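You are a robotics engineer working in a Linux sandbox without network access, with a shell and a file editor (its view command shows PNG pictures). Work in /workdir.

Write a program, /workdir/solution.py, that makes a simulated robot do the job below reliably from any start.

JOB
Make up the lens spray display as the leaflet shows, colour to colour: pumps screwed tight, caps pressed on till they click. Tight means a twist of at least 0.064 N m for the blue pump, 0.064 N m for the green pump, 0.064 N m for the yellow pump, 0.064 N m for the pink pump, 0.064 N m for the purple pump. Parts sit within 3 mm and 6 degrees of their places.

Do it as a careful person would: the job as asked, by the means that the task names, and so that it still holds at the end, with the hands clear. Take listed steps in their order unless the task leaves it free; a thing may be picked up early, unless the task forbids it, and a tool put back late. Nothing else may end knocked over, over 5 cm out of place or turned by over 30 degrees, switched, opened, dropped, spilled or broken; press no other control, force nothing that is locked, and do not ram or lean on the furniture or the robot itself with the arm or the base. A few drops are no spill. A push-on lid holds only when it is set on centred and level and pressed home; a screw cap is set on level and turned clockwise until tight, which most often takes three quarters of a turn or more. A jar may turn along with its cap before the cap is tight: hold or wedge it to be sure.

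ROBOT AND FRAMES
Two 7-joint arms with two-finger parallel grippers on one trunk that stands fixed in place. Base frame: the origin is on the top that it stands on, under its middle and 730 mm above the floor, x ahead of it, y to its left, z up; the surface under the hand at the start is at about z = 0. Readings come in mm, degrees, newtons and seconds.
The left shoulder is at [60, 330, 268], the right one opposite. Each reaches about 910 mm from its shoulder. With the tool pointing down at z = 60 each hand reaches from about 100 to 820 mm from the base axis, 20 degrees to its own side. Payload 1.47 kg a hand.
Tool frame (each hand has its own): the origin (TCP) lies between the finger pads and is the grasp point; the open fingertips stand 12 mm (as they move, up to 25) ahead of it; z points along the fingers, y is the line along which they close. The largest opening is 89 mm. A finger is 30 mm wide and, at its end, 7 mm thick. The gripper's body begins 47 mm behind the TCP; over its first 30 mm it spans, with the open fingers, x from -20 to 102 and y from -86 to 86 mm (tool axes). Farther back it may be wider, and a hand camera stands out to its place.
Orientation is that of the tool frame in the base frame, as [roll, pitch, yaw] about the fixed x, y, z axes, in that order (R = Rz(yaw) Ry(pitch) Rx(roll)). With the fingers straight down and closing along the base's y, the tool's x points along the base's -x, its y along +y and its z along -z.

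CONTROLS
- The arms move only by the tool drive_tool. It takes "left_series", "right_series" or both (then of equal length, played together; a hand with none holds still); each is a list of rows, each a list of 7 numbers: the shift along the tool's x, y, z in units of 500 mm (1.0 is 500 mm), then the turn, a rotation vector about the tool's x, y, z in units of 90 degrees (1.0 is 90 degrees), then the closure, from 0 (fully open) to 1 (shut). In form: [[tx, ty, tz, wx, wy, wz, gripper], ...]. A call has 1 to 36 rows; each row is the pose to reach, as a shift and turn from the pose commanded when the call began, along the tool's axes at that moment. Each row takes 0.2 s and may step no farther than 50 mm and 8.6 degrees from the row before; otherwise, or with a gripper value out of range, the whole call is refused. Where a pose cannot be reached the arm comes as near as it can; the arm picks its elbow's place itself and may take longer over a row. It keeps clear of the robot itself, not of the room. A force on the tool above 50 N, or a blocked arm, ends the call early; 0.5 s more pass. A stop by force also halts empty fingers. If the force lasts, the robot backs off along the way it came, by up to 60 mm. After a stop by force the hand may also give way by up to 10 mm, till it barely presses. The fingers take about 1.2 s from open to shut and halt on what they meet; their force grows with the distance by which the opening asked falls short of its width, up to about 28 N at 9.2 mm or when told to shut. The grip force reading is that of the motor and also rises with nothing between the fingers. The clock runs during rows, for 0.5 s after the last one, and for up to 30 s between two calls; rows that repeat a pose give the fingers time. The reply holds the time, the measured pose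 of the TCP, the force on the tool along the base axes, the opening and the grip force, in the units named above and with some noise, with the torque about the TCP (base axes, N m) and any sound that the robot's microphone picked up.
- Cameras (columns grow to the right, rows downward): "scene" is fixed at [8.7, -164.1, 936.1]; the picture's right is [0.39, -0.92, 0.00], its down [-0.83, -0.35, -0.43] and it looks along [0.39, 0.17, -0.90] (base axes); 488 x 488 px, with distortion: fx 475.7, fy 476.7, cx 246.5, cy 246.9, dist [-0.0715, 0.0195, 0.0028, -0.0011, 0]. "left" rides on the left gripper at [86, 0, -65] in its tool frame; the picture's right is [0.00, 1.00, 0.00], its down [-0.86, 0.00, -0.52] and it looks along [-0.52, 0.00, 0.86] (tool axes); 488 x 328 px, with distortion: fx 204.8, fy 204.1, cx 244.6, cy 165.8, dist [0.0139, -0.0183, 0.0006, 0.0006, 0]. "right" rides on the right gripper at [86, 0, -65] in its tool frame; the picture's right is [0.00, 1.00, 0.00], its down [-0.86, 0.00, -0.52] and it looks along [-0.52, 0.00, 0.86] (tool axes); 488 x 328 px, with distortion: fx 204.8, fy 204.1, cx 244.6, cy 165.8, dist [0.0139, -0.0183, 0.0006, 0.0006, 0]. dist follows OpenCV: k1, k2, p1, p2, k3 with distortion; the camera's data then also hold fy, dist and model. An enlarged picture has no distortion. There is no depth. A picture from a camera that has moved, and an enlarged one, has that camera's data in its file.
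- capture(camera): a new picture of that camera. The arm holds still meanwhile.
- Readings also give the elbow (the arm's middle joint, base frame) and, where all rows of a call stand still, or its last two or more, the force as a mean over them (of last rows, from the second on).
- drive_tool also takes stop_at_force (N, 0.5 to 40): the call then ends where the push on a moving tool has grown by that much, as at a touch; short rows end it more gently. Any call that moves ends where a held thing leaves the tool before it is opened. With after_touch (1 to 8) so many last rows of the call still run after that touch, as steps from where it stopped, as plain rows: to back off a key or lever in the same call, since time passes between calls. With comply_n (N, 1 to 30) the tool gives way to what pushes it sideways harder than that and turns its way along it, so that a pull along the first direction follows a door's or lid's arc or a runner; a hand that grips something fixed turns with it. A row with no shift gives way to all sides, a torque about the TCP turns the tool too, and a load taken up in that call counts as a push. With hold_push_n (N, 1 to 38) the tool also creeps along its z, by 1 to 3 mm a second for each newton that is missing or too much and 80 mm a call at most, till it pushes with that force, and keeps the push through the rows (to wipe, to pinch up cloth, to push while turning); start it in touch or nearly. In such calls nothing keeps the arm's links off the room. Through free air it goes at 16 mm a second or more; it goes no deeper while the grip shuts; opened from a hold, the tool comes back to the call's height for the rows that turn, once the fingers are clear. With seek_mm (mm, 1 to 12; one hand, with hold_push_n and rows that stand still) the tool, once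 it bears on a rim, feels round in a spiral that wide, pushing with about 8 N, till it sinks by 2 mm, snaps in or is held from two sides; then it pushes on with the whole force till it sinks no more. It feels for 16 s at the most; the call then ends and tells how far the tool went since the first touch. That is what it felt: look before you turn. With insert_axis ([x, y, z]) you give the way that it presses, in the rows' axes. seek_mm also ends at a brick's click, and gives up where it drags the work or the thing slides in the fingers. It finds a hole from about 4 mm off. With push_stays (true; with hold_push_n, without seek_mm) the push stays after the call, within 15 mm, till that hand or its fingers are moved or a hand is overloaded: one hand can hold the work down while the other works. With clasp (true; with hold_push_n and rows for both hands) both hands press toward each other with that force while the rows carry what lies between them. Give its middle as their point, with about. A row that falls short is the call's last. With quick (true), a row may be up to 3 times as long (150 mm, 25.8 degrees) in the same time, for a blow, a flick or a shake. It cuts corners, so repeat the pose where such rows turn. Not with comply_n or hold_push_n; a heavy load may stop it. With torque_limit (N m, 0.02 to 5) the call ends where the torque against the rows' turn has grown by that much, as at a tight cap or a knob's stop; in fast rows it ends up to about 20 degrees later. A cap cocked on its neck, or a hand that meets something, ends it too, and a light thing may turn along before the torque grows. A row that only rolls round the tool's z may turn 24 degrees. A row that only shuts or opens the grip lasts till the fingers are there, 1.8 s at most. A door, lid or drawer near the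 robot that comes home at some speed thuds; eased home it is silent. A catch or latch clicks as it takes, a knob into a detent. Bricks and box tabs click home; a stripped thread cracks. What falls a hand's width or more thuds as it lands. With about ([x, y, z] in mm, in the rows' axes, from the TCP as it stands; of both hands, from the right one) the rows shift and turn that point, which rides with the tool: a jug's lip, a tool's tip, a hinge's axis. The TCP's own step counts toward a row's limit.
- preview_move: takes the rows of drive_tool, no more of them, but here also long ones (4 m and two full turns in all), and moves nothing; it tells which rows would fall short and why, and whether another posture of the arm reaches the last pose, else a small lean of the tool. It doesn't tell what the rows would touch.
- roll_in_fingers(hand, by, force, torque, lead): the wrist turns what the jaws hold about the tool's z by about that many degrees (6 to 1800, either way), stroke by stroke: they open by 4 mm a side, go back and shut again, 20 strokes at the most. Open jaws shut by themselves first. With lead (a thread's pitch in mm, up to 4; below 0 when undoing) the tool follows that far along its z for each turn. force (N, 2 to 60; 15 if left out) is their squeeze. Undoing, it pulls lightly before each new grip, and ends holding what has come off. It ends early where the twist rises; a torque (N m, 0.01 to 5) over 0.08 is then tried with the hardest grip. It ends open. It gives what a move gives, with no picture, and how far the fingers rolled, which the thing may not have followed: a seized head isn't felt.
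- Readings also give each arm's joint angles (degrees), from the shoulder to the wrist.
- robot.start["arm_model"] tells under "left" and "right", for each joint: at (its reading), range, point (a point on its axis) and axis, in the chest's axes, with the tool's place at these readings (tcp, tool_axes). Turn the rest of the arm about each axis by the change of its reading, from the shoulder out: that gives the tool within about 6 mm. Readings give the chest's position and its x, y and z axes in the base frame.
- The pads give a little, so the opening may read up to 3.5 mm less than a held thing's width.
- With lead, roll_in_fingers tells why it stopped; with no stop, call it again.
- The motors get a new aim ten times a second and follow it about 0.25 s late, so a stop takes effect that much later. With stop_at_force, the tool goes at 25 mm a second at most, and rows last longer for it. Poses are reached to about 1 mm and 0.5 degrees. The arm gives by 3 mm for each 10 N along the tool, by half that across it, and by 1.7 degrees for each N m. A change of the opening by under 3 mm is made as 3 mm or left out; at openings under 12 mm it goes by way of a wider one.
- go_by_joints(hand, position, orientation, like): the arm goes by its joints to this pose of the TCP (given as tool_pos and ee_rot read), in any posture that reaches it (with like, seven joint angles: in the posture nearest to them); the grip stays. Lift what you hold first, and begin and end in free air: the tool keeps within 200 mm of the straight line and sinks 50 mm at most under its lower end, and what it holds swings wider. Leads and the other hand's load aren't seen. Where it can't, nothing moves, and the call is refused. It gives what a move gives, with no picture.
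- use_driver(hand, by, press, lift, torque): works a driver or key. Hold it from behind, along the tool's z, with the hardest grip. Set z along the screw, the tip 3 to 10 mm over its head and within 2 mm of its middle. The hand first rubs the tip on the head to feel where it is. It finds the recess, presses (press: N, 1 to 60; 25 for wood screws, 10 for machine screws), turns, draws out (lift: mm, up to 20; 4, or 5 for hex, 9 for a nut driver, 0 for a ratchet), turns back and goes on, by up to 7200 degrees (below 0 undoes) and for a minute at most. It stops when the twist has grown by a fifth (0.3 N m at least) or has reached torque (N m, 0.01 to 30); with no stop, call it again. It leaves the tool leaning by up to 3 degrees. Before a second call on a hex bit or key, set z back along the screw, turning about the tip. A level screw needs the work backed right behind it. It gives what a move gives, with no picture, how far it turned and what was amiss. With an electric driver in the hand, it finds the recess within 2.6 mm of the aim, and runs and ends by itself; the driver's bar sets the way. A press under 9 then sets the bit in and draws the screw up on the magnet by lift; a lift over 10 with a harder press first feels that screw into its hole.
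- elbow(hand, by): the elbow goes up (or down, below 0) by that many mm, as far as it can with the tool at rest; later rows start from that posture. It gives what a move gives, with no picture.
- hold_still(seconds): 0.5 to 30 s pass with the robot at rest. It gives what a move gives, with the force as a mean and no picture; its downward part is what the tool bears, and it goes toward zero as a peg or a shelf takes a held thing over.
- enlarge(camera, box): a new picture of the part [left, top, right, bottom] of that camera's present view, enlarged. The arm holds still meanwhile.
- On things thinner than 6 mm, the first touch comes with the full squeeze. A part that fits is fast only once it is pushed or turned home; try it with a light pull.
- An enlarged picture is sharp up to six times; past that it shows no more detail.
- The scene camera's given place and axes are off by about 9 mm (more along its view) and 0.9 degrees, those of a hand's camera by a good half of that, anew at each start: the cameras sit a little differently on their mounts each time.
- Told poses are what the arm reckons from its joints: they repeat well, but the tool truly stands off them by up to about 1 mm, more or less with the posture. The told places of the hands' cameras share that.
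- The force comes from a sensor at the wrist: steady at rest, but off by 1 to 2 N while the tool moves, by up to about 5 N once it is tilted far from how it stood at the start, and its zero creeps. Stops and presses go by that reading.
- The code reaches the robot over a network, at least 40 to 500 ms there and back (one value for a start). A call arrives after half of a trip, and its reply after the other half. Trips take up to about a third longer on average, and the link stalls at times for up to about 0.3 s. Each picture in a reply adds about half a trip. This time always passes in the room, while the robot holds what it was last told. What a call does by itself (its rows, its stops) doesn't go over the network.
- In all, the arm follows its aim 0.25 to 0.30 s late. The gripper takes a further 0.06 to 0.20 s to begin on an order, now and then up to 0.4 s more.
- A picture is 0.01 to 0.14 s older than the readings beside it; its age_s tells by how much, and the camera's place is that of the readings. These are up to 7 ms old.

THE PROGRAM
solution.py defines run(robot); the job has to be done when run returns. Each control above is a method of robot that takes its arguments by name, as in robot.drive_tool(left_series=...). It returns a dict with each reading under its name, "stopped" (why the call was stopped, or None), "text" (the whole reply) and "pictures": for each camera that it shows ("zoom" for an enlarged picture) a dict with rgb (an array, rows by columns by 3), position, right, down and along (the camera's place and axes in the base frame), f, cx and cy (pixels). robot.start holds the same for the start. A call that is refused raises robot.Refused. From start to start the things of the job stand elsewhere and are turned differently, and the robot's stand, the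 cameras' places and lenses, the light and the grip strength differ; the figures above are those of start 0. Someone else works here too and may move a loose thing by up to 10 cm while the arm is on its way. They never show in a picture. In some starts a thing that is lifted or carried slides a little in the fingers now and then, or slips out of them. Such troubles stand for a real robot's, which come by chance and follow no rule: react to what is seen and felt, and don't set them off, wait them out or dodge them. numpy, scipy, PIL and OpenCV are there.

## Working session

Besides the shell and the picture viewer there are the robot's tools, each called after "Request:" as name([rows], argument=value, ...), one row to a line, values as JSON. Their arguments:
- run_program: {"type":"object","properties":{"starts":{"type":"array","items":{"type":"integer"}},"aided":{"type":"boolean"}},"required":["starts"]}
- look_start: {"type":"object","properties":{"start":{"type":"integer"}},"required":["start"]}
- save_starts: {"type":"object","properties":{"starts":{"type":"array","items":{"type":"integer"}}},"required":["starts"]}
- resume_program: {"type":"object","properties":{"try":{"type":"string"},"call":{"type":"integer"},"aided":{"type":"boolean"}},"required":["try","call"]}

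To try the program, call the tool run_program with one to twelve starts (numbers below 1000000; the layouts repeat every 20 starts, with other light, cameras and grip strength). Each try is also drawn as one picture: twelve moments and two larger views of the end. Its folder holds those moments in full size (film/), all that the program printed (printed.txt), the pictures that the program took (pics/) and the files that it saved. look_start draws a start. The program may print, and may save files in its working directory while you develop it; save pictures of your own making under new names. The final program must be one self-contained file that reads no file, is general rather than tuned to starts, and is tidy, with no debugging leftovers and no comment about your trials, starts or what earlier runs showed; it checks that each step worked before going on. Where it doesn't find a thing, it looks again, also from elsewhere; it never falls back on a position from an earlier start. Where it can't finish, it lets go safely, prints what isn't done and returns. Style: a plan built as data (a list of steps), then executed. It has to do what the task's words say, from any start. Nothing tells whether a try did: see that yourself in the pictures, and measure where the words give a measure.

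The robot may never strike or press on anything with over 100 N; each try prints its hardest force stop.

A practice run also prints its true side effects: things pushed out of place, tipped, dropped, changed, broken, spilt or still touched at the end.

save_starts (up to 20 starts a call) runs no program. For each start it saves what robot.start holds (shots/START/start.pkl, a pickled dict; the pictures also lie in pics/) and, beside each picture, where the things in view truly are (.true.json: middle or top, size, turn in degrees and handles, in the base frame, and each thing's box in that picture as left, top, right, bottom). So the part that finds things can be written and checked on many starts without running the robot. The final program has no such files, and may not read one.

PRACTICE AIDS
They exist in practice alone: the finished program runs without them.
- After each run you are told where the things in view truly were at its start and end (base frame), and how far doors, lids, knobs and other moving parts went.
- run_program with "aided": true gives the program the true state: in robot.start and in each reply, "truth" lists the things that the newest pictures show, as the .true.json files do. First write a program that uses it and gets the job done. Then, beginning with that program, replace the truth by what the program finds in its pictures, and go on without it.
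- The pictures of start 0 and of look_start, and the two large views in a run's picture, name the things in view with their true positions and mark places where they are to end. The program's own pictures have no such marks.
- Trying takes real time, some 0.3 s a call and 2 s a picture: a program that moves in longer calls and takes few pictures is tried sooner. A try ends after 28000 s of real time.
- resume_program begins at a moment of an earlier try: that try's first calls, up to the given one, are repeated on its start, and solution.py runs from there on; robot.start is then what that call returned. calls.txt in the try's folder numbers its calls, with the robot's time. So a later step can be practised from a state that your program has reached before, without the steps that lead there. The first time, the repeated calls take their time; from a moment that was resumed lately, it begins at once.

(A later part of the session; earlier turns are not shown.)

```bash
cd /workdir; cat src/c_vision.py src/d_models.py
```

```text
# ---------------------------------------------------------------- pictures

# Hue, the difference in hue at which a tint has faded out, and the saturation at which it is full.
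TINTS = {"blue": (215, 26, 0.55), "green": (131, 45, 0.42), "yellow": (49, 14, 0.62), "pink": (334, 30, 0.38),
         "purple": (265, 32, 0.42), "wood": (28, 14, 0.35), "navy": (213, 26, 0.42)}
LAYERS = (*TINTS, "white", "dark")


def twist(six):
    """A small move: three shifts and three turns."""
    return shift(*six[:3]) @ turn(*six[3:])


class View:
    """A picture from a hand's camera, split into layers that tell how well each pixel fits a tint."""

    def __init__(self, picture, hand):
        self.hand, self.tool, self.width = hand, hand.pose, hand.width
        self.wide = "dist" in picture
        if hand.mount is None:
            told = shift(*picture["position"])
            told[:3, :3] = Rotation.from_matrix(
                np.transpose([picture[axis] for axis in ("right", "down", "along")])).as_matrix()
            hand.mount = inverse(self.tool) @ told
        self.focal, self.centre = picture["f"], np.array([picture["cx"], picture["cy"]])
        rgb = np.asarray(picture["rgb"], np.float32)
        if self.wide:
            lens = np.array([[self.focal, 0, picture["cx"]], [0, picture["fy"], picture["cy"]], [0, 0, 1]])
            plain = np.array([[self.focal, 0, picture["cx"]], [0, self.focal, picture["cy"]], [0, 0, 1]])
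            maps = cv2.initUndistortRectifyMap(lens, np.array(picture["dist"], float), None, plain,
                                               rgb.shape[1::-1], cv2.CV_32FC1)
            rgb = cv2.remap(rgb, *maps, cv2.INTER_CUBIC, borderMode=cv2.BORDER_REPLICATE).clip(0)
        rgb = cv2.GaussianBlur(rgb, (0, 0), 0.7) + 1
        if hand.cast is None:
            ratios = (rgb / rgb[..., 1:2])[rgb[..., 1] > 50]
            hand.cast = np.median(ratios[abs(ratios - 1).max(1) < 0.2], 0)
        self.rgb = rgb / hand.cast
        hue, saturation, value = cv2.split(cv2.cvtColor(self.rgb, cv2.COLOR_RGB2HSV))
        saturation *= value / (value + 3)
        layers = [np.clip(2 - 2 * abs(wrap(hue - middle)) / spread, 0, 1)
                  * np.clip((saturation / full - 0.35) / 0.65, 0, 1) for middle, spread, full in TINTS.values()]
        layers += [2.5 * np.log(self.rgb.min(2) + 8), -1.5 * np.log(value + 8)]
        self.layers = np.array(layers, np.float16)
        self.mask()

    @property
    def pose(self):
        return self.tool @ self.hand.mount

    def pixels(self, local):
        """Where points in the camera's frame appear."""
        return self.centre + self.focal * local[..., :2] / np.maximum(local[..., 2:], 1)

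    def mask(self, fingers=True):
        """Marks as blind the picture's rim and what the hand's own fingers hide."""
        blind = np.ones(self.rgb.shape[:2], np.uint8)
        blind[2:-2, 2:-2] = 0
        spheres = hand_spheres(round(self.width))
        spheres = spheres[(spheres[:, 3] < 11) & (abs(spheres[:, 0]) < 20)]
        local = apply(inverse(self.hand.mount), spheres[:, :3])
        for pixel, depth, radius in zip(self.pixels(local), local[:, 2], spheres[:, 3]):
            if fingers and depth > 25:
                cv2.circle(blind, pixel.round().astype(int).tolist(), int((radius + 1.5) * self.focal / depth), 1, -1)
        self.blind = blind.astype(bool)

    def cells(self, pixels):
        """The rows and columns nearest to the pixels."""
        height, width = self.blind.shape
        return (np.clip(pixels[..., 1] + 0.5, 0, height - 1).astype(int),
                np.clip(pixels[..., 0] + 0.5, 0, width - 1).astype(int))

    def sees(self, points, solids=()):
        """Which points lie in the picture with nothing in front of them."""
        seen = ~self.blind[self.cells(self.pixels(apply(inverse(self.pose), points)))]
        seen[seen] = unhidden(self.pose[:3, 3], points[seen], solids)
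        return seen

    def box_round(self, points):
        """The part of the picture, of its own shape, that holds the points."""
        pixels, size = self.pixels(apply(inverse(self.pose), points)), np.array(self.blind.shape[::-1])
        half = size / 2 * np.clip(((np.ptp(pixels, axis=0) + 16) / size).max(), 1 / 6, 1)
        middle = np.clip((pixels.min(0) + pixels.max(0)) / 2, half, size - half)
        return np.r_[middle - half, middle + half].round().astype(int).tolist()


def unhidden(eyes, points, solids):
    """Which lines of sight from the eyes to the points pass all the solids."""
    eyes, points = np.broadcast_arrays(eyes, points)
    seen = np.ones(len(points), bool)
    for pose, half, _ in solids:
        if seen.any():
            to_solid = inverse(pose)
            eye = apply(to_solid, eyes[seen])
            rays = apply(to_solid, points[seen]) - eye + 1e-9
            faces = (np.array([[-half], [half]]) - eye) / rays
            enter, leave = faces.min(0).max(1), faces.max(0).min(1)
            seen[seen] = (enter > leave) | (enter > 1 - 3 / norm(rays)) | (leave < 0)
    return seen


# ---------------------------------------------------------------- outlines

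@dataclass
class Edges:
    """Points on the edges of a shape. An edge shows where its own face is seen and the face beyond it is not."""
    point: np.ndarray
    along: np.ndarray
    face: np.ndarray
    beyond: np.ndarray
    layer: np.ndarray

    def __add__(self, other):
        return Edges(*(np.concatenate(pair) for pair in zip(vars(self).values(), vars(other).values())))

    def moved(self, pose):
        turned = (v @ pose[:3, :3].T for v in (self.along, self.face, self.beyond))
        return Edges(apply(pose, self.point), *turned, self.layer)

    def shown(self, view, poses, solids=()):
        """The edge points that show at each of the poses: which pose, which point, its place in the camera's
        frame and the way out of its face in the picture."""
        to_camera = inverse(view.pose) @ poses
        eyes = inverse(to_camera)[:, :3, 3]
        own = eyes @ self.face.T > (self.point * self.face).sum(1)
        which, index = np.nonzero(own & (eyes @ self.beyond.T < (self.point * self.beyond).sum(1)))
        local = np.einsum("nab,nb->na", to_camera[which, :3, :3], self.point[index]) + to_camera[which, :3, 3]
        seen = view.sees(apply(view.pose, local), solids)
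        which, index, local = which[seen], index[seen], local[seen]
        out = np.cross(local, np.einsum("nab,nb->na", to_camera[which, :3, :3], self.along[index]))[:, :2]
        return which, index, local, out / (norm(out)[:, None] + 1e-9)


def edge(a, b, face, beyond, tint, spacing):
    """The edge from a to b, which runs anticlockwise round its face."""
    count = max(1, round(norm(b - a) / spacing))
    points = a + (np.arange(count)[:, None] + 0.5) / count * (b - a)
    return Edges(points, *(np.tile(v, (count, 1)) for v in ((b - a) / norm(b - a), face, beyond)),
                 np.full(count, LAYERS.index(tint)))


def joined(parts):
    return sum(parts[1:], parts[0])


def mark(corners, z, tint, spacing=5):
    """A patch of a tint that faces up."""
    up, ring = np.array([0, 0, 1.0]), np.c_[corners, np.full(len(corners), z)]
    return joined([edge(a, b, up, -up, tint, spacing) for a, b in zip(ring, np.roll(ring, -1, 0))])


def prism(corners, low, high, tint, spacing=4, ends="both"):
    """An upright prism; ends tells which of its rims are free: "low", "high", "both" or "none"."""
    up = np.array([0, 0, 1.0])
    foot, top = (np.c_[corners, np.full(len(corners), z)] for z in (low, high))
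    sides = np.cross(foot - np.roll(foot, 1, 0), up)
    sides /= norm(sides)[:, None]
    lines = [(foot[k - 1], top[k - 1], sides[k - 1], sides[k]) for k in range(len(foot))]
    lines += [(top[k - 1], top[k], up, sides[k]) for k in range(len(foot)) if ends in ("high", "both")]
    lines += [(foot[k], foot[k - 1], -up, sides[k]) for k in range(len(foot)) if ends in ("low", "both")]
    return joined([edge(a, b, one, two, tint, spacing) + edge(b, a, two, one, tint, spacing)
                   for a, b, one, two in lines])


def circle(radius, x=0.0, y=0.0, count=16):
    angles = np.arange(count) * 2 * np.pi / count
    return np.c_[np.cos(angles), np.sin(angles)] * radius * (1 + 3.3 / count ** 2) + (x, y)


def oblong(length, width, x=0.0, y=0.0):
    return np.array([(1, -1), (1, 1), (-1, 1), (-1, -1)]) * (length / 2, width / 2) + (x, y)


# ---------------------------------------------------------------- matching outlines to pictures

def likeness(views, edges, poses, solids=(), give=1.5):
    """For each pose, how well the outline fits the pictures, from 0 to 1. It may be off by give mm."""
    total, weight = np.zeros(len(poses)), np.zeros(len(poses))
    for view in views:
        which, index, local, out = edges.shown(view, poses, solids)
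        scale = view.focal / norm(local)
        pixels, step = view.pixels(local), out * np.maximum(1.2, give * scale)[:, None]
        inner, outer = view.cells(pixels - step), view.cells(pixels + 1.5 * step)
        contrast = np.clip(view.layers[(edges.layer[index], *inner)] - view.layers[(edges.layer[index], *outer)], -1, 1)
        worth = np.minimum(scale, 2) ** 2 * ~view.blind[outer]
        total += np.bincount(which, contrast * worth, len(poses))
        weight += np.bincount(which, worth, len(poses))
    return total / (weight + 8)


def sightings(view, edges, pose, reach, solids=()):
    """Looks for each edge within reach mm of where it should be. For those that are found: the model's point,
    the normal of the plane of sight on which it lies, in the camera's frame, and how sure that is in mm."""
    _, index, local, out = edges.shown(view, pose[None], solids)
    scale = view.focal / norm(local)
    step = np.maximum(0.4, reach * scale / 10)
    pixels = view.pixels(local)[:, None] + out[:, None] * (step[:, None] * np.arange(-15, 16))[..., None]
    if not len(index):
        return np.zeros((0, 3)), np.zeros((0, 3)), np.zeros(0)
    colours = cv2.remap(view.rgb, pixels.astype(np.float32), None, cv2.INTER_LINEAR, borderMode=cv2.BORDER_REPLICATE)
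    slope = norm(gaussian_filter1d(colours, 1.0, axis=1, order=1))[:, 4:-4]
    cells = view.cells(pixels)
    tint = view.layers[(edges.layer[index][:, None], *cells)].astype(float)
    fall = np.clip(tint[:, :-8] - tint[:, 8:], 0, 1) * ~(view.blind[cells][:, :-8] | view.blind[cells][:, 8:])
    peak = (slope[:, 1:-1] >= slope[:, :-2]) & (slope[:, 1:-1] > slope[:, 2:])
    merit = peak * (fall * np.sqrt(slope))[:, 1:-1] * (1 - 0.005 * np.arange(-10, 11) ** 2)
    rows, best = np.arange(len(index)), merit.argmax(1) + 1
    before, here, after = (slope[rows, best + k] for k in (-1, 0, 1))
    offset = best - 11 + 0.5 * (before - after) / np.minimum(before - 2 * here + after, -1e-9)
    found = (merit.max(1) > 0) & (fall[rows, best] > 0.15)
    place = (pixels[:, 15] + out * (step * offset)[:, None] - view.centre)[found] / view.focal
    planes = np.c_[out[found], -(out[found] * place).sum(1)]
    return edges.point[index[found]], planes / norm(planes)[:, None], np.hypot(0.35 / scale[found], 0.12)


def misfit(view, pose, points, planes):
    """How far the points are off their planes of sight, and how that changes with a twist of the thing
    and with a twist of the camera."""
    to_camera = inverse(view.pose) @ pose
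    local, normals = apply(to_camera, points), planes @ to_camera[:3, :3]
    return ((local * planes).sum(1), np.c_[normals, np.radians(np.cross(points, normals))],
            -np.c_[planes, np.radians(np.cross(local, planes))])


def settle(gaps, slopes, spread, play, done):
    """The change that best closes the gaps, outliers aside. Play tells how far each unknown may lie from
    its first guess, and done how far it has gone already."""
    play, change = np.maximum(play, 1e-4), np.zeros(len(play))
    for _ in range(6):
        weights = 1 / (spread ** 2 + (gaps + slopes @ change) ** 2)
        change = np.linalg.solve((slopes.T * weights) @ slopes + np.diag(play ** -2),
                                 -(slopes.T * weights) @ gaps - done / play ** 2)
    return change


def fit(views, edges, pose, play, reaches=(6, 4, 2.5, 1.5), solids=()):
    """Moves the pose till the outline lies on the edges in the pictures."""
    done = np.zeros(6)
    for reach in reaches:
        rows = []
        for view in views:
            points, planes, spread = sightings(view, edges, pose, reach, solids)
            rows.append((*misfit(view, pose, points, planes)[:2], np.hypot(spread, reach / 8)))
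        change = settle(*map(np.concatenate, zip(*rows)), np.array(play, float), done)
        pose, done = pose @ twist(change), done + change
    return pose


GRID = 4.0
TABLE_X, TABLE_Y = np.arange(-40, 760, GRID), np.arange(-560, 560, GRID)


def plan_view(views, tint, z, solids=()):
    """How much the views agree that there is a tint at this height, over the whole table."""
    points = np.stack(np.meshgrid(TABLE_X, TABLE_Y, [z]), -1).reshape(-1, 3)
    total, weight = np.zeros(len(points)), np.zeros(len(points))
    for view in views:
        seen = view.sees(points, solids)
        local = apply(inverse(view.pose), points[seen])
        worth = (view.focal / norm(local)) ** 2 * ((view.pose[2, 3] - z) / norm(local)) ** 2
        total[seen] += worth * view.layers[(LAYERS.index(tint), *view.cells(view.pixels(local)))]
        weight[seen] += worth
    return (total / (weight + 0.02)).reshape(len(TABLE_Y), -1).astype(np.float32)


def spots(plan, length, width, count, rim=10):
    """The level poses at which an oblong of this size stands out most in a plan view."""
    span = np.arange(-(n := int((length / 2 + width / 2 + rim) / GRID)), n + 1) * GRID
    x, y = np.meshgrid(span, span)
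    yaws = np.arange(0, 180, 180 if length == width else 4)
    scores = []
    for angle in np.radians(yaws):
        out = np.maximum(abs(x * np.cos(angle) + y * np.sin(angle)) - length / 2,
                         abs(y * np.cos(angle) - x * np.sin(angle)) - width / 2)
        inner, outer = out <= 0, (out > 0) & (out <= rim)
        scores.append(cv2.filter2D(plan, -1, inner / inner.sum() - 0.6 * outer / outer.sum()))
    best = np.max(scores, 0)
    rows, columns = np.nonzero((best == cv2.dilate(best, np.ones((7, 7)))) & (best > 0.05))
    order = np.argsort(-best[rows, columns])[:count]
    yaw = yaws[np.argmax(scores, 0)]
    return [flat(TABLE_X[c], TABLE_Y[r], yaw[r, c]) for r, c in zip(rows[order], columns[order])]


# ---------------------------------------------------------------- the things

# A part's z is its axis. Its origin is the middle of its foot; for a pump, of its collar's foot.
BOTTLE_HEIGHT = 77.0
SHOULDER = 66.0
COLLAR_HEIGHT = 16.0
PUMP_HEIGHT = 34.0
TUBE_LENGTH = 48.5
BLOCK_HEIGHT = 28.0
HOLDER_HEIGHT = 56.0
CARD_HEIGHT = 160.0

# Places in the block's frame.
POCKETS = {colour: shift(50.0 * (k - 2), -12, 8) for k, colour in enumerate(COLOURS)}
SLOT = shift(0, 27, 8)

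LEAFLET_SHEET = shift(z=5.5) @ turn(x=60)


def post(radius, low, high):
    return shift(), (-radius, -radius, low), (radius, radius, high), True


# What each kind of thing fills: the frame of each piece, and its low and high corners.
BULK = {
    "block": [(shift(), (-130, -40, 0), (130, 40, BLOCK_HEIGHT))],
    "holder": [(shift(), (-135, -22, 0), (135, 22, HOLDER_HEIGHT))],
    "stand": [(shift(), (-110, -20, 0), (110, 20, 20))],
    "card": [(shift(), (-100, -1.5, 0), (100, 1.5, CARD_HEIGHT))],
    "leaflet": [(LEAFLET_SHEET, (-210, 0, -8), (210, 297, 0)), (shift(), (-210, 30, 0), (210, 193, 40)),
                (shift(), (-210, 90, 0), (210, 193, 150))],
    "bottle": [(shift(), (-14, -14, 0), (14, 14, SHOULDER)), post(7.8, SHOULDER, BOTTLE_HEIGHT)],
    "pump": [post(11.7, 0, COLLAR_HEIGHT), post(7.5, 0, PUMP_HEIGHT), post(1.5, -TUBE_LENGTH, 0)],
    "cap": [post(10, 0, 24)],
}


def rod(radius, low, high, tint, ends="both", spacing=4):
    return prism(circle(radius, count=16 if radius > 3 else 8), low, high, tint, spacing, ends)


@lru_cache(maxsize=None)
def outline(kind, colour=None):
    """The edges by which a thing is known in pictures."""
    if kind == "block":
        parts = [prism(oblong(260, 80), 0, BLOCK_HEIGHT, "wood", 16),
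                 mark(oblong(203, 4.4, *SLOT[:2, 3]), BLOCK_HEIGHT, "dark", 8)]
        for tint, pocket in POCKETS.items():
            parts += [mark(oblong(29, 29, *pocket[:2, 3]), BLOCK_HEIGHT, "dark", 4),
                      mark(oblong(29, 9, pocket[0, 3], -33.5), BLOCK_HEIGHT, tint, 6)]
    elif kind == "holder":
        parts = [mark(circle(3, 55 * k, count=8), HOLDER_HEIGHT, "dark") for k in range(-2, 3)]
        parts.append(prism(oblong(270, 44), 0, HOLDER_HEIGHT, "wood", 12))
    elif kind == "stand":
        parts = [prism(oblong(220, 40), 0, 20, "wood", 10)]
    elif kind == "card":
        face = joined([mark(oblong(200, 48, 0, 136), 1.5, "navy", 6), mark(oblong(200, 92, 0, 66), 1.5, "white", 12),
                       mark(circle(18, -21, 80), 1.5, "dark"), mark(circle(18, 21, 80), 1.5, "dark")]).moved(turn(x=90))
        parts = [face, face.moved(turn(z=180)), mark(oblong(200, 3), CARD_HEIGHT, "white", 8)]
    elif kind == "leaflet":
        parts = [mark(oblong(420, 297, 0, 148.5), 0, "white", 12).moved(LEAFLET_SHEET)]
    elif kind == "bottle":
        corners = np.vstack([apply(turn(z=90 * k), [(13.8, 12.2, 0), (12.2, 13.8, 0)])[:, :2] for k in range(4)])
        label = mark(oblong(19.6, 32.4), 14.05, "white", 4).moved(shift(z=41.8) @ turn(x=90))
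        parts = [prism(corners, 0.8, 64.5, colour, 5), rod(7.8, 70, BOTTLE_HEIGHT, colour, "high"),
                 mark(circle(5.3), BOTTLE_HEIGHT, "dark")] + [label.moved(turn(z=90 * k)) for k in range(4)]
    elif kind == "pump":
        parts = [rod(11.7, 0, COLLAR_HEIGHT, colour), rod(7.8, 17, 21.3, "white", "none"),
                 rod(7.1, 23.8, PUMP_HEIGHT, "white", "high"), rod(1.5, -TUBE_LENGTH, -5, "white", "none", 6)]
    else:
        parts = [rod(10, 0, 24, colour)]
    return joined(parts)


CAP_MOUTH = mark(circle(8.3), 0, "dark").moved(turn(x=180))
CAP_FLIPPED = shift(z=24) @ turn(x=180)


def finger_edges(width):
    """Those edges of the two open fingers that stand out against the background."""
    tip, pad, (x, y, _) = fingertip(width), width / 2, np.eye(3)
    lines = [((15, pad + 6.3, tip - 1.4), (15, pad + 2.7, tip - 1.4), x, 0.5),
             ((15, pad + 7, tip - 11), (15, pad + 7, tip - 3), x, 1.5),
             ((10, pad, tip - 2), (-10, pad, tip - 2), -y, 3), ((-15, pad, tip - 6), (-15, pad, tip - 26), -y, 3)]
    mirror = np.array([1, -1, 1])
    lines += [(b * mirror, a * mirror, face * mirror, spacing) for a, b, face, spacing in lines]
    return joined([edge(np.array(a), np.array(b), face, -face, "dark", spacing) for a, b, face, spacing in lines])


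@dataclass(eq=False)
class Thing:
    kind: str
    colour: str = None
    pose: np.ndarray = None
    base: object = None         # what it is fixed to, and so moves with
    lost: bool = True           # whether it has to be looked for
    failed: tuple = ()          # the tool's poses at which taking it went wrong

    def __str__(self):
        return f"{self.colour or ''} {self.kind}".strip()

    @property
    def edges(self):
        return outline(self.kind, self.colour)

    @property
    def corners(self):
        """The corners of its bulk, in its own frame."""
        return np.vstack([apply(frame, list(product(*zip(low, high)))) for frame, low, high, *_ in BULK[self.kind]])

    def solids(self, pose=None):
        pose = self.pose if pose is None else pose
        return [] if pose is None else [box(pose @ frame, *shape) for frame, *shape in BULK[self.kind]]

    def spheres(self):
        """Small spheres along the edges of its bulk, in its own frame."""
        points = []
        for corners in self.corners.reshape(-1, 8, 3):
            for a, b in ((a, a + step) for a in range(8) for step in (1, 2, 4) if not a & step):
                points += list(np.linspace(corners[a], corners[b], int(norm(corners[a] - corners[b]) / 14) + 2))
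        points = np.unique(np.round(points, 1), axis=0)
        return np.c_[points, np.zeros(len(points))]
```

```bash
cd /workdir; cat src/e_finding.py src/f_bench.py
```

```text
# ---------------------------------------------------------------- finding things

ON_TABLE = (20, 20, 0, 0, 0, 20)


@dataclass
class Stance:
    """A way in which a part can rest: its pose over a spot of the table, the height at which its colour shows,
    the turns that differ, and the play that it has."""
    rest: np.ndarray
    height: float
    yaws: range
    play: tuple = ON_TABLE


STANCES = {
    "bottle": [Stance(shift(), 66, range(0, 90, 15)), Stance(shift(-36, 0, 14) @ turn(y=90), 20, range(0, 360, 10))],
    "pump": [Stance(shift(-8, 0, 11.7) @ turn(y=90), 12, range(0, 360, 10), (20, 20, 0.2, 0, 1, 20)),
             Stance(shift(z=HOLDER_HEIGHT), HOLDER_HEIGHT + 8, range(1))],
    "cap": [Stance(shift(), 14, range(1)), Stance(shift(-12, 0, 10) @ turn(y=90), 12, range(0, 180, 15))],
}


def around(pose, far, step, yaws=(0,)):
    """Level poses on a grid round a pose."""
    span = np.arange(-far, far + step / 2, step)
    return np.array([pose @ shift(x, y) for x, y in product(span, span)])[:, None] @ [turn(z=yaw) for yaw in yaws]


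def match(views, edges, guesses, play=ON_TABLE, solids=(), give=3.0):
    """Fits the outline, beginning at the best of the guesses; gives how well it then fits, and its pose."""
    guesses = np.reshape(guesses, (-1, 4, 4))
    rough = [view for view in views if view.wide] or views
    scores = likeness(rough, edges, guesses, solids, give)
    if scores.max() < 0.06:
        return 0.0, guesses[0]
    pose = fit(views, edges, guesses[scores.argmax()], play, (2 * give, give, 2, 1.5), solids)
    return likeness(views, edges, pose[None], solids)[0], pose


def best(matches):
    return max(matches, key=lambda found: found[0], default=(0.0, None))


def calibrate(views, block):
    """Finds how the cameras sit on the hands, from how they see the block and the open fingers.

    Takes a guess at the block's pose and gives a better one."""
    edges, seen = outline("block"), []
    for view in views:
        score, pose = match([view], edges, around(block, 20, 5, (-3, 0, 3)), (20, 20, 10, 1.5, 1.5, 20))
        if score > 0.5:
            seen.append((view, *sightings(view, edges, pose, 2)))
    hands = list(dict.fromkeys(view.hand for view in views))
    if any(sum(view.hand is hand for view, *_ in seen) < 2 for hand in hands):
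        raise Trouble("the block is not seen well enough")
    play = np.r_[50, 50, 0.2, 0, 0, 50, np.tile((6, 6, 6, 0.6, 0.6, 0.6), len(hands))]
    done = np.zeros(len(play))
    for view in views:
        view.mask(fingers=False)
    for reach in (0, 0, 6, 4, 2, 1.5):
        fingers = [(view, *sightings(view, finger_edges(view.width), view.tool, reach)) for view in views if reach]
        rows = []
        for k, (view, points, planes, spread) in enumerate(seen + fingers):
            on_block = k < len(seen)
            gaps, by_thing, by_camera = misfit(view, block if on_block else view.tool, points, planes)
            slopes = np.hstack([by_thing * on_block] + [by_camera * (hand is view.hand) for hand in hands])
            rows.append((gaps, slopes, np.hypot(spread, 3 if on_block else reach / 8)))
        change = settle(*map(np.concatenate, zip(*rows)), play, done)
        done, block = done + change, block @ twist(change[:6])
        for hand, step in zip(hands, change[6:].reshape(-1, 6)):
            hand.mount = hand.mount @ twist(step)
    for view in views:
        view.mask()
    return block


def find_block(views, solids=()):
    plan = plan_view(views, "wood", BLOCK_HEIGHT - 8)
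    return best(match(views, outline("block"), around(spot, 10, 5, (0, 180)), solids=solids, give=4)
                for spot in spots(plan, 260, 80, 4))


def find_holder(views):
    plan = plan_view(views, "wood", HOLDER_HEIGHT)
    return best(match(views, outline("holder"), around(spot, 8, 4), give=4) for spot in spots(plan, 270, 44, 3))


def find_card(views):
    """The card in its stand, by the stand's wood or by the card's dark band."""
    guesses = spots(plan_view(views, "wood", 4), 220, 40, 10) + spots(plan_view(views, "navy", 136), 200, 24, 2)
    return best(match(views, outline("card"), around(spot @ shift(z=3), 24, 8, (-4, 0, 4)), (20, 20, 0, 2, 0, 20), give=4)
                for spot in guesses)


def find_leaflets(views):
    """The leaflets that lean at the back of the table."""
    guesses = around(shift(550, 0), 0, 1, (-94, -90, -86)).reshape(1, -1, 4, 4)
    guesses = (np.array([shift(x, y) for x in range(-120, 130, 10) for y in range(-300, 760, 12)])[:, None] @ guesses)
    guesses = guesses.reshape(-1, 4, 4)
    scores = likeness([view for view in views if view.wide], outline("leaflet"), guesses, give=7)
    found = []
    for _ in range(2):
        score, pose = best(match(views, outline("leaflet"), guesses[k], give=8) for k in np.argsort(-scores)[:6])
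        if score > 0.4:
            found.append(pose)
        scores[abs(guesses[:, 1, 3] - pose[1, 3]) < 400] = -1
    return found


def find_clutter(views, known, leaflets):
    """Solids over the wooden racks that are no part of this job. A rack by a leaflet holds tall things."""
    plan = np.minimum(plan_view(views, "wood", 8), plan_view(views, "wood", 24)) > 0.5
    x, y = np.meshgrid(TABLE_X, TABLE_Y)
    points = np.stack([x, y, np.full(x.shape, 10)], -1)
    plan &= (x > 120) & (y > -380)
    for pose, half, _ in known:
        plan &= (abs(apply(inverse(pose), points)) > half + 22).any(-1)
    plan = cv2.morphologyEx(plan.astype(np.uint8), cv2.MORPH_CLOSE, np.ones((13, 3)))
    racks = [((TABLE_X[c] - 6, TABLE_Y[r] - 6), (TABLE_X[c + w - 1] + 6, TABLE_Y[r + h - 1] + 6))
             for c, r, w, h, area in cv2.connectedComponentsWithStats(plan)[2][1:] if area > 100 and h > 20]
    solids = []
    for (left, near), (right, far) in racks:
        far += 300 * (far > TABLE_Y[-5])
        tall = any(abs(pose[0, 3] - right) < 45 for pose in leaflets)
        solids.append(box(shift(), (left, near, 0), (right, far, HOLDER_HEIGHT if tall else 32)))
        if tall:
            solids.append(box(shift(), (left, near + 20, 0), (right + 20, far, 175)))
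    if len(racks) > 1:
        solids.append(box(shift(), (*np.min([low for low, _ in racks], 0), 0), (*np.max([high for _, high in racks], 0), 15)))
    return solids


def find_part(views, part, solids, others=(), stances=None, near=None):
    """The best match for a part, away from the other things of its colour, and within reach of near if given."""
    rough = [view for view in views if view.wide] or views
    found = []
    for stance in stances or STANCES[part.kind]:
        if best(found)[0] > 0.6:
            break
        edges = part.edges.moved(stance.rest)
        for spot in spots(plan_view(rough, part.colour, stance.height, solids), 22, 22, 6):
            if near is not None and norm(spot[:2, 3] - near[:2, 3]) > 160:
                continue
            score, pose = match(views, edges, around(spot, 3, 3, stance.yaws), stance.play, solids, 2.5)
            if not any(inside(other.solids(), apply(pose, (0, 0, stance.height)), 4) for other in others):
                found.append((score, pose @ stance.rest))
            if best(found)[0] > 0.6:
                break
    score, pose = best(found)
    if part.kind == "cap" and score:
        mouths = likeness(views, CAP_MOUTH, np.array([pose, pose @ CAP_FLIPPED]), solids)
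        if mouths[1] > mouths[0] + 0.25 * (lean(pose) < 45):
            pose = pose @ CAP_FLIPPED
    return score, pose


def match_in_place(views, thing, solids):
    """Fits a thing that has moved little, and only over the table."""
    ground = shift(*thing.pose[:2, 3])
    rest = inverse(ground) @ thing.pose
    spin = 0 if thing.kind in ("pump", "cap") and abs(thing.pose[2, 2]) > 0.7 else 5
    score, pose = match(views, thing.edges.moved(rest), around(ground, 3, 3), (5, 5, 0, 0, 0, spin), solids, 2)
    return score, pose @ rest


def match_in_hand(views, part, tool, grasp, solids):
    """How well a held part is seen, and the grasp as it is. Between the pads a part can slide and tip."""
    edges, play = part.edges.moved(inverse(grasp)), (2, 0.2, 2, 0.2, 2, 0.2)
    slid = [tool @ shift(x, 0, z) @ turn(y=angle)
            for x, z, angle in product(range(-8, 9, 2), range(-6, 15, 2), range(-24, 25, 4))]
    score, pose = match(views, edges, tool, play, solids, 1.5)
    score, pose = best([(score + 0.05, pose), match(views, edges, slid, play, solids, 1.5)])
    return score, grasp @ inverse(pose) @ tool


def inside(solids, point, margin=0.0):
    return any((abs(apply(inverse(pose), point)) < half + margin).all() for pose, half, _ in solids)


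# ---------------------------------------------------------------- the bench

HOVER = 100.0
SURE, LIKELY, UNLIKELY = 0.45, 0.33, 0.15

# The arms keep over these till the table has been looked at, and over the last on every way through the air.
UNSEEN = [box(shift(), (x, -600, 0), (900, 900, z)) for x, z in ((100, 170), (520, 215), (590, 275))]
LOOSE_THINGS = box(shift(), (100, -450, 0), (700, 450, 85))


def lookout(x, y, z, yaw, tilt):
    """The tool's pose that puts its camera at a place."""
    return shift(x, y, z) @ aim(yaw, tilt) @ shift(-86, 0, 65)


PARKING = {"left": lookout(330, 400, 400, -90, 10), "right": lookout(330, -400, 400, 90, 10)}
LOOKOUTS = {"left": [(480, 130, 420, -15, 22), (330, 60, 370, -70, 22), (190, 130, 370, 25, 22)],
            "right": [(190, -130, 370, -25, 22), (330, -90, 370, 70, 22), (480, -170, 420, 15, 22)]}


class Bench:
    """The two hands, and what is known of the things on the table."""

    def __init__(self, robot):
        self.link = Link(robot)
        self.hands = [Hand(self.link, name) for name in HANDS]
        self.block, self.holder, self.card = Thing("block"), Thing("holder"), Thing("card")
        self.stand = Thing("stand", base=self.card, lost=False)
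        self.parts = {(kind, colour): Thing(kind, colour) for kind in ("bottle", "pump", "cap") for colour in COLOURS}
        self.things = [self.block, self.holder, self.card, self.stand, *self.parts.values()]
        self.fixtures = MAST + UNSEEN
        self.holder_home = None
        self.tight = set()
        self.tours = 0
        self.rng = np.random.default_rng(0)
        for hand in self.hands:
            space = Space(hand.arm, self.fixtures, NO_ARM, FULL_OPENING)
            hand.parking = space.postures([PARKING[hand.name]], hand.joints)[0]

    def solids(self, *without):
        """All that is in the way, but for the things named and those in the hands."""
        without += tuple(hand.load for hand in self.hands)
        return self.fixtures + [solid for thing in self.things if thing not in without for solid in thing.solids()]

    def move(self, thing, pose):
        """Notes a thing's new pose, and moves along what is fixed to it."""
        for rider in self.things:
            if rider.base is thing and rider.pose is not None:
                rider.pose = pose @ inverse(thing.pose) @ rider.pose
        thing.pose, thing.lost = pose, False

    def other(self, hand):
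        return self.hands[hand is self.hands[0]]

    # ---- ways through the air

    def space(self, hand, width, *without):
        """The room of a hand while the other is parked."""
        other = self.other(hand)
        return Space(hand.arm, self.solids(*without), other.spheres(other.parking), width)

    def go(self, hand, postures):
        """Takes the arm, with its load, to the first of the postures that it can get to."""
        other, load, upright = self.other(hand), None, None
        if hand.load:
            load = hand.load.spheres()
            load[:, :3] = apply(inverse(hand.grasp), load[:, :3])
            if hand.load.kind in ("bottle", "card") and lean(hand.pose @ inverse(hand.grasp)) < 15:
                upright = hand.grasp[2, :3]
        space = Space(hand.arm, self.solids() + [LOOSE_THINGS], other.spheres(other.joints), hand.width, load)
        for posture in postures[:3]:
            route = space.route(hand.joints, posture, self.rng, upright)
            if route is not None:
                for joints in route[1:]:
                    expect_free(hand.swing(joints))
                return
        raise Trouble(f"the {hand.name} arm finds no way there")

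    def is_parked(self, hand):
        return abs(hand.joints - hand.parking).max() < 10

    def park(self, hand):
        if not self.is_parked(hand):
            self.go(hand, [hand.parking])

    def travel(self, hand, postures):
        self.park(self.other(hand))
        self.go(hand, postures)

    def nearer_first(self, *poses):
        """The hands, the one on the side of the poses first; the one at work is a little ahead."""
        y = np.mean([pose[1, 3] for pose in poses])
        return sorted(self.hands, key=lambda hand: 60 * self.is_parked(hand) - hand.arm.side * y)

    # ---- looking

    def look(self, hand, *close_ups):
        """A picture from the hand, and an enlarged one round each set of points."""
        wide = View(self.link.call("capture", camera=hand.name)["pictures"][hand.name], hand)
        return [wide] + [self.enlarge(hand, wide.box_round(points)) for points in close_ups]

    def enlarge(self, hand, part):
        return View(self.link.call("enlarge", camera=hand.name, box=part)["pictures"]["zoom"], hand)

    def tour(self):
        """Takes each hand round its lookouts, placed a little otherwise each time, and gives the views from each."""
        spread = np.array([30, 30, 15, 15, 4]) * (self.tours > 0)
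        self.tours += 1
        for hand in self.hands:
            if hand.width < FULL_OPENING - 3:
                hand.grip(FULL_OPENING)
            space = self.space(hand, FULL_OPENING)
            for place in (*LOOKOUTS[hand.name], None):
                if place is None:
                    self.park(hand)
                else:
                    postures = space.postures([lookout(*place + spread * self.rng.uniform(-1, 1, 5))], hand.joints)
                    if not len(postures):
                        continue
                    self.go(hand, postures) if self.holder_home is None else self.travel(hand, postures)
                yield self.look(hand) + [self.enlarge(hand, part) for part in ([0, 0, 298, 200], [190, 0, 488, 200])]

    def find(self, thing, views):
        """The best match for a thing anywhere in the views."""
        if thing.kind == "block":
            return find_block(views, self.solids(*[rider for rider in self.things if thing in (rider, rider.base)]))
        if thing.kind in ("holder", "card"):
            return find_holder(views) if thing.kind == "holder" else find_card(views)
        others = [part for part in self.parts.values() if part.colour == thing.colour and part is not thing]
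        solids = self.solids(thing) + self.held_solids()
        return find_part(views, thing, solids, [part for part in others if not part.lost])

    def held_solids(self):
        return [solid for hand in self.hands if hand.load for solid in hand.load.solids(hand.pose @ inverse(hand.grasp))]

    def refind(self, thing, views, least=LIKELY):
        """Fits a thing anew where it was, or else anywhere in the views; it is lost if it fits less than least."""
        score, pose = 0.0, None
        if thing.pose is not None:
            score, pose = match_in_place(views, thing, self.solids(thing) + self.held_solids())
        if score < least:
            score, pose = best([(score, pose), self.find(thing, views)])
        if score > LIKELY:
            self.move(thing, pose)
        thing.lost = score < least
        return score

    def watch(self, views, *besides):
        """Follows the loose things that are near and in plain view, since someone may have moved them."""
        wide = views[0]
        for thing in self.things:
            if thing in besides or thing.base or thing.lost or any(hand.load is thing for hand in self.hands):
                continue
            corners = apply(thing.pose, thing.corners)
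            near = norm(corners - wide.pose[:3, 3]).min() < 330
            if near and wide.sees(corners, self.solids(thing) + self.held_solids()).mean() > 0.8:
                self.refind(thing, views, UNLIKELY)

    def search(self):
        """Goes round the lookouts till nothing is lost any more."""
        views = []
        for more in self.tour():
            views += more
            for thing in self.things:
                if thing.lost and len(views) > 3:
                    thing.lost = self.refind(thing, views, SURE) < (SURE if len(views) < 24 else LIKELY)
            if not any(thing.lost for thing in self.things):
                break
        self.watch(views)


def expect_free(reply):
    if reply["stopped"]:
        raise Trouble(reply["stopped"])
```

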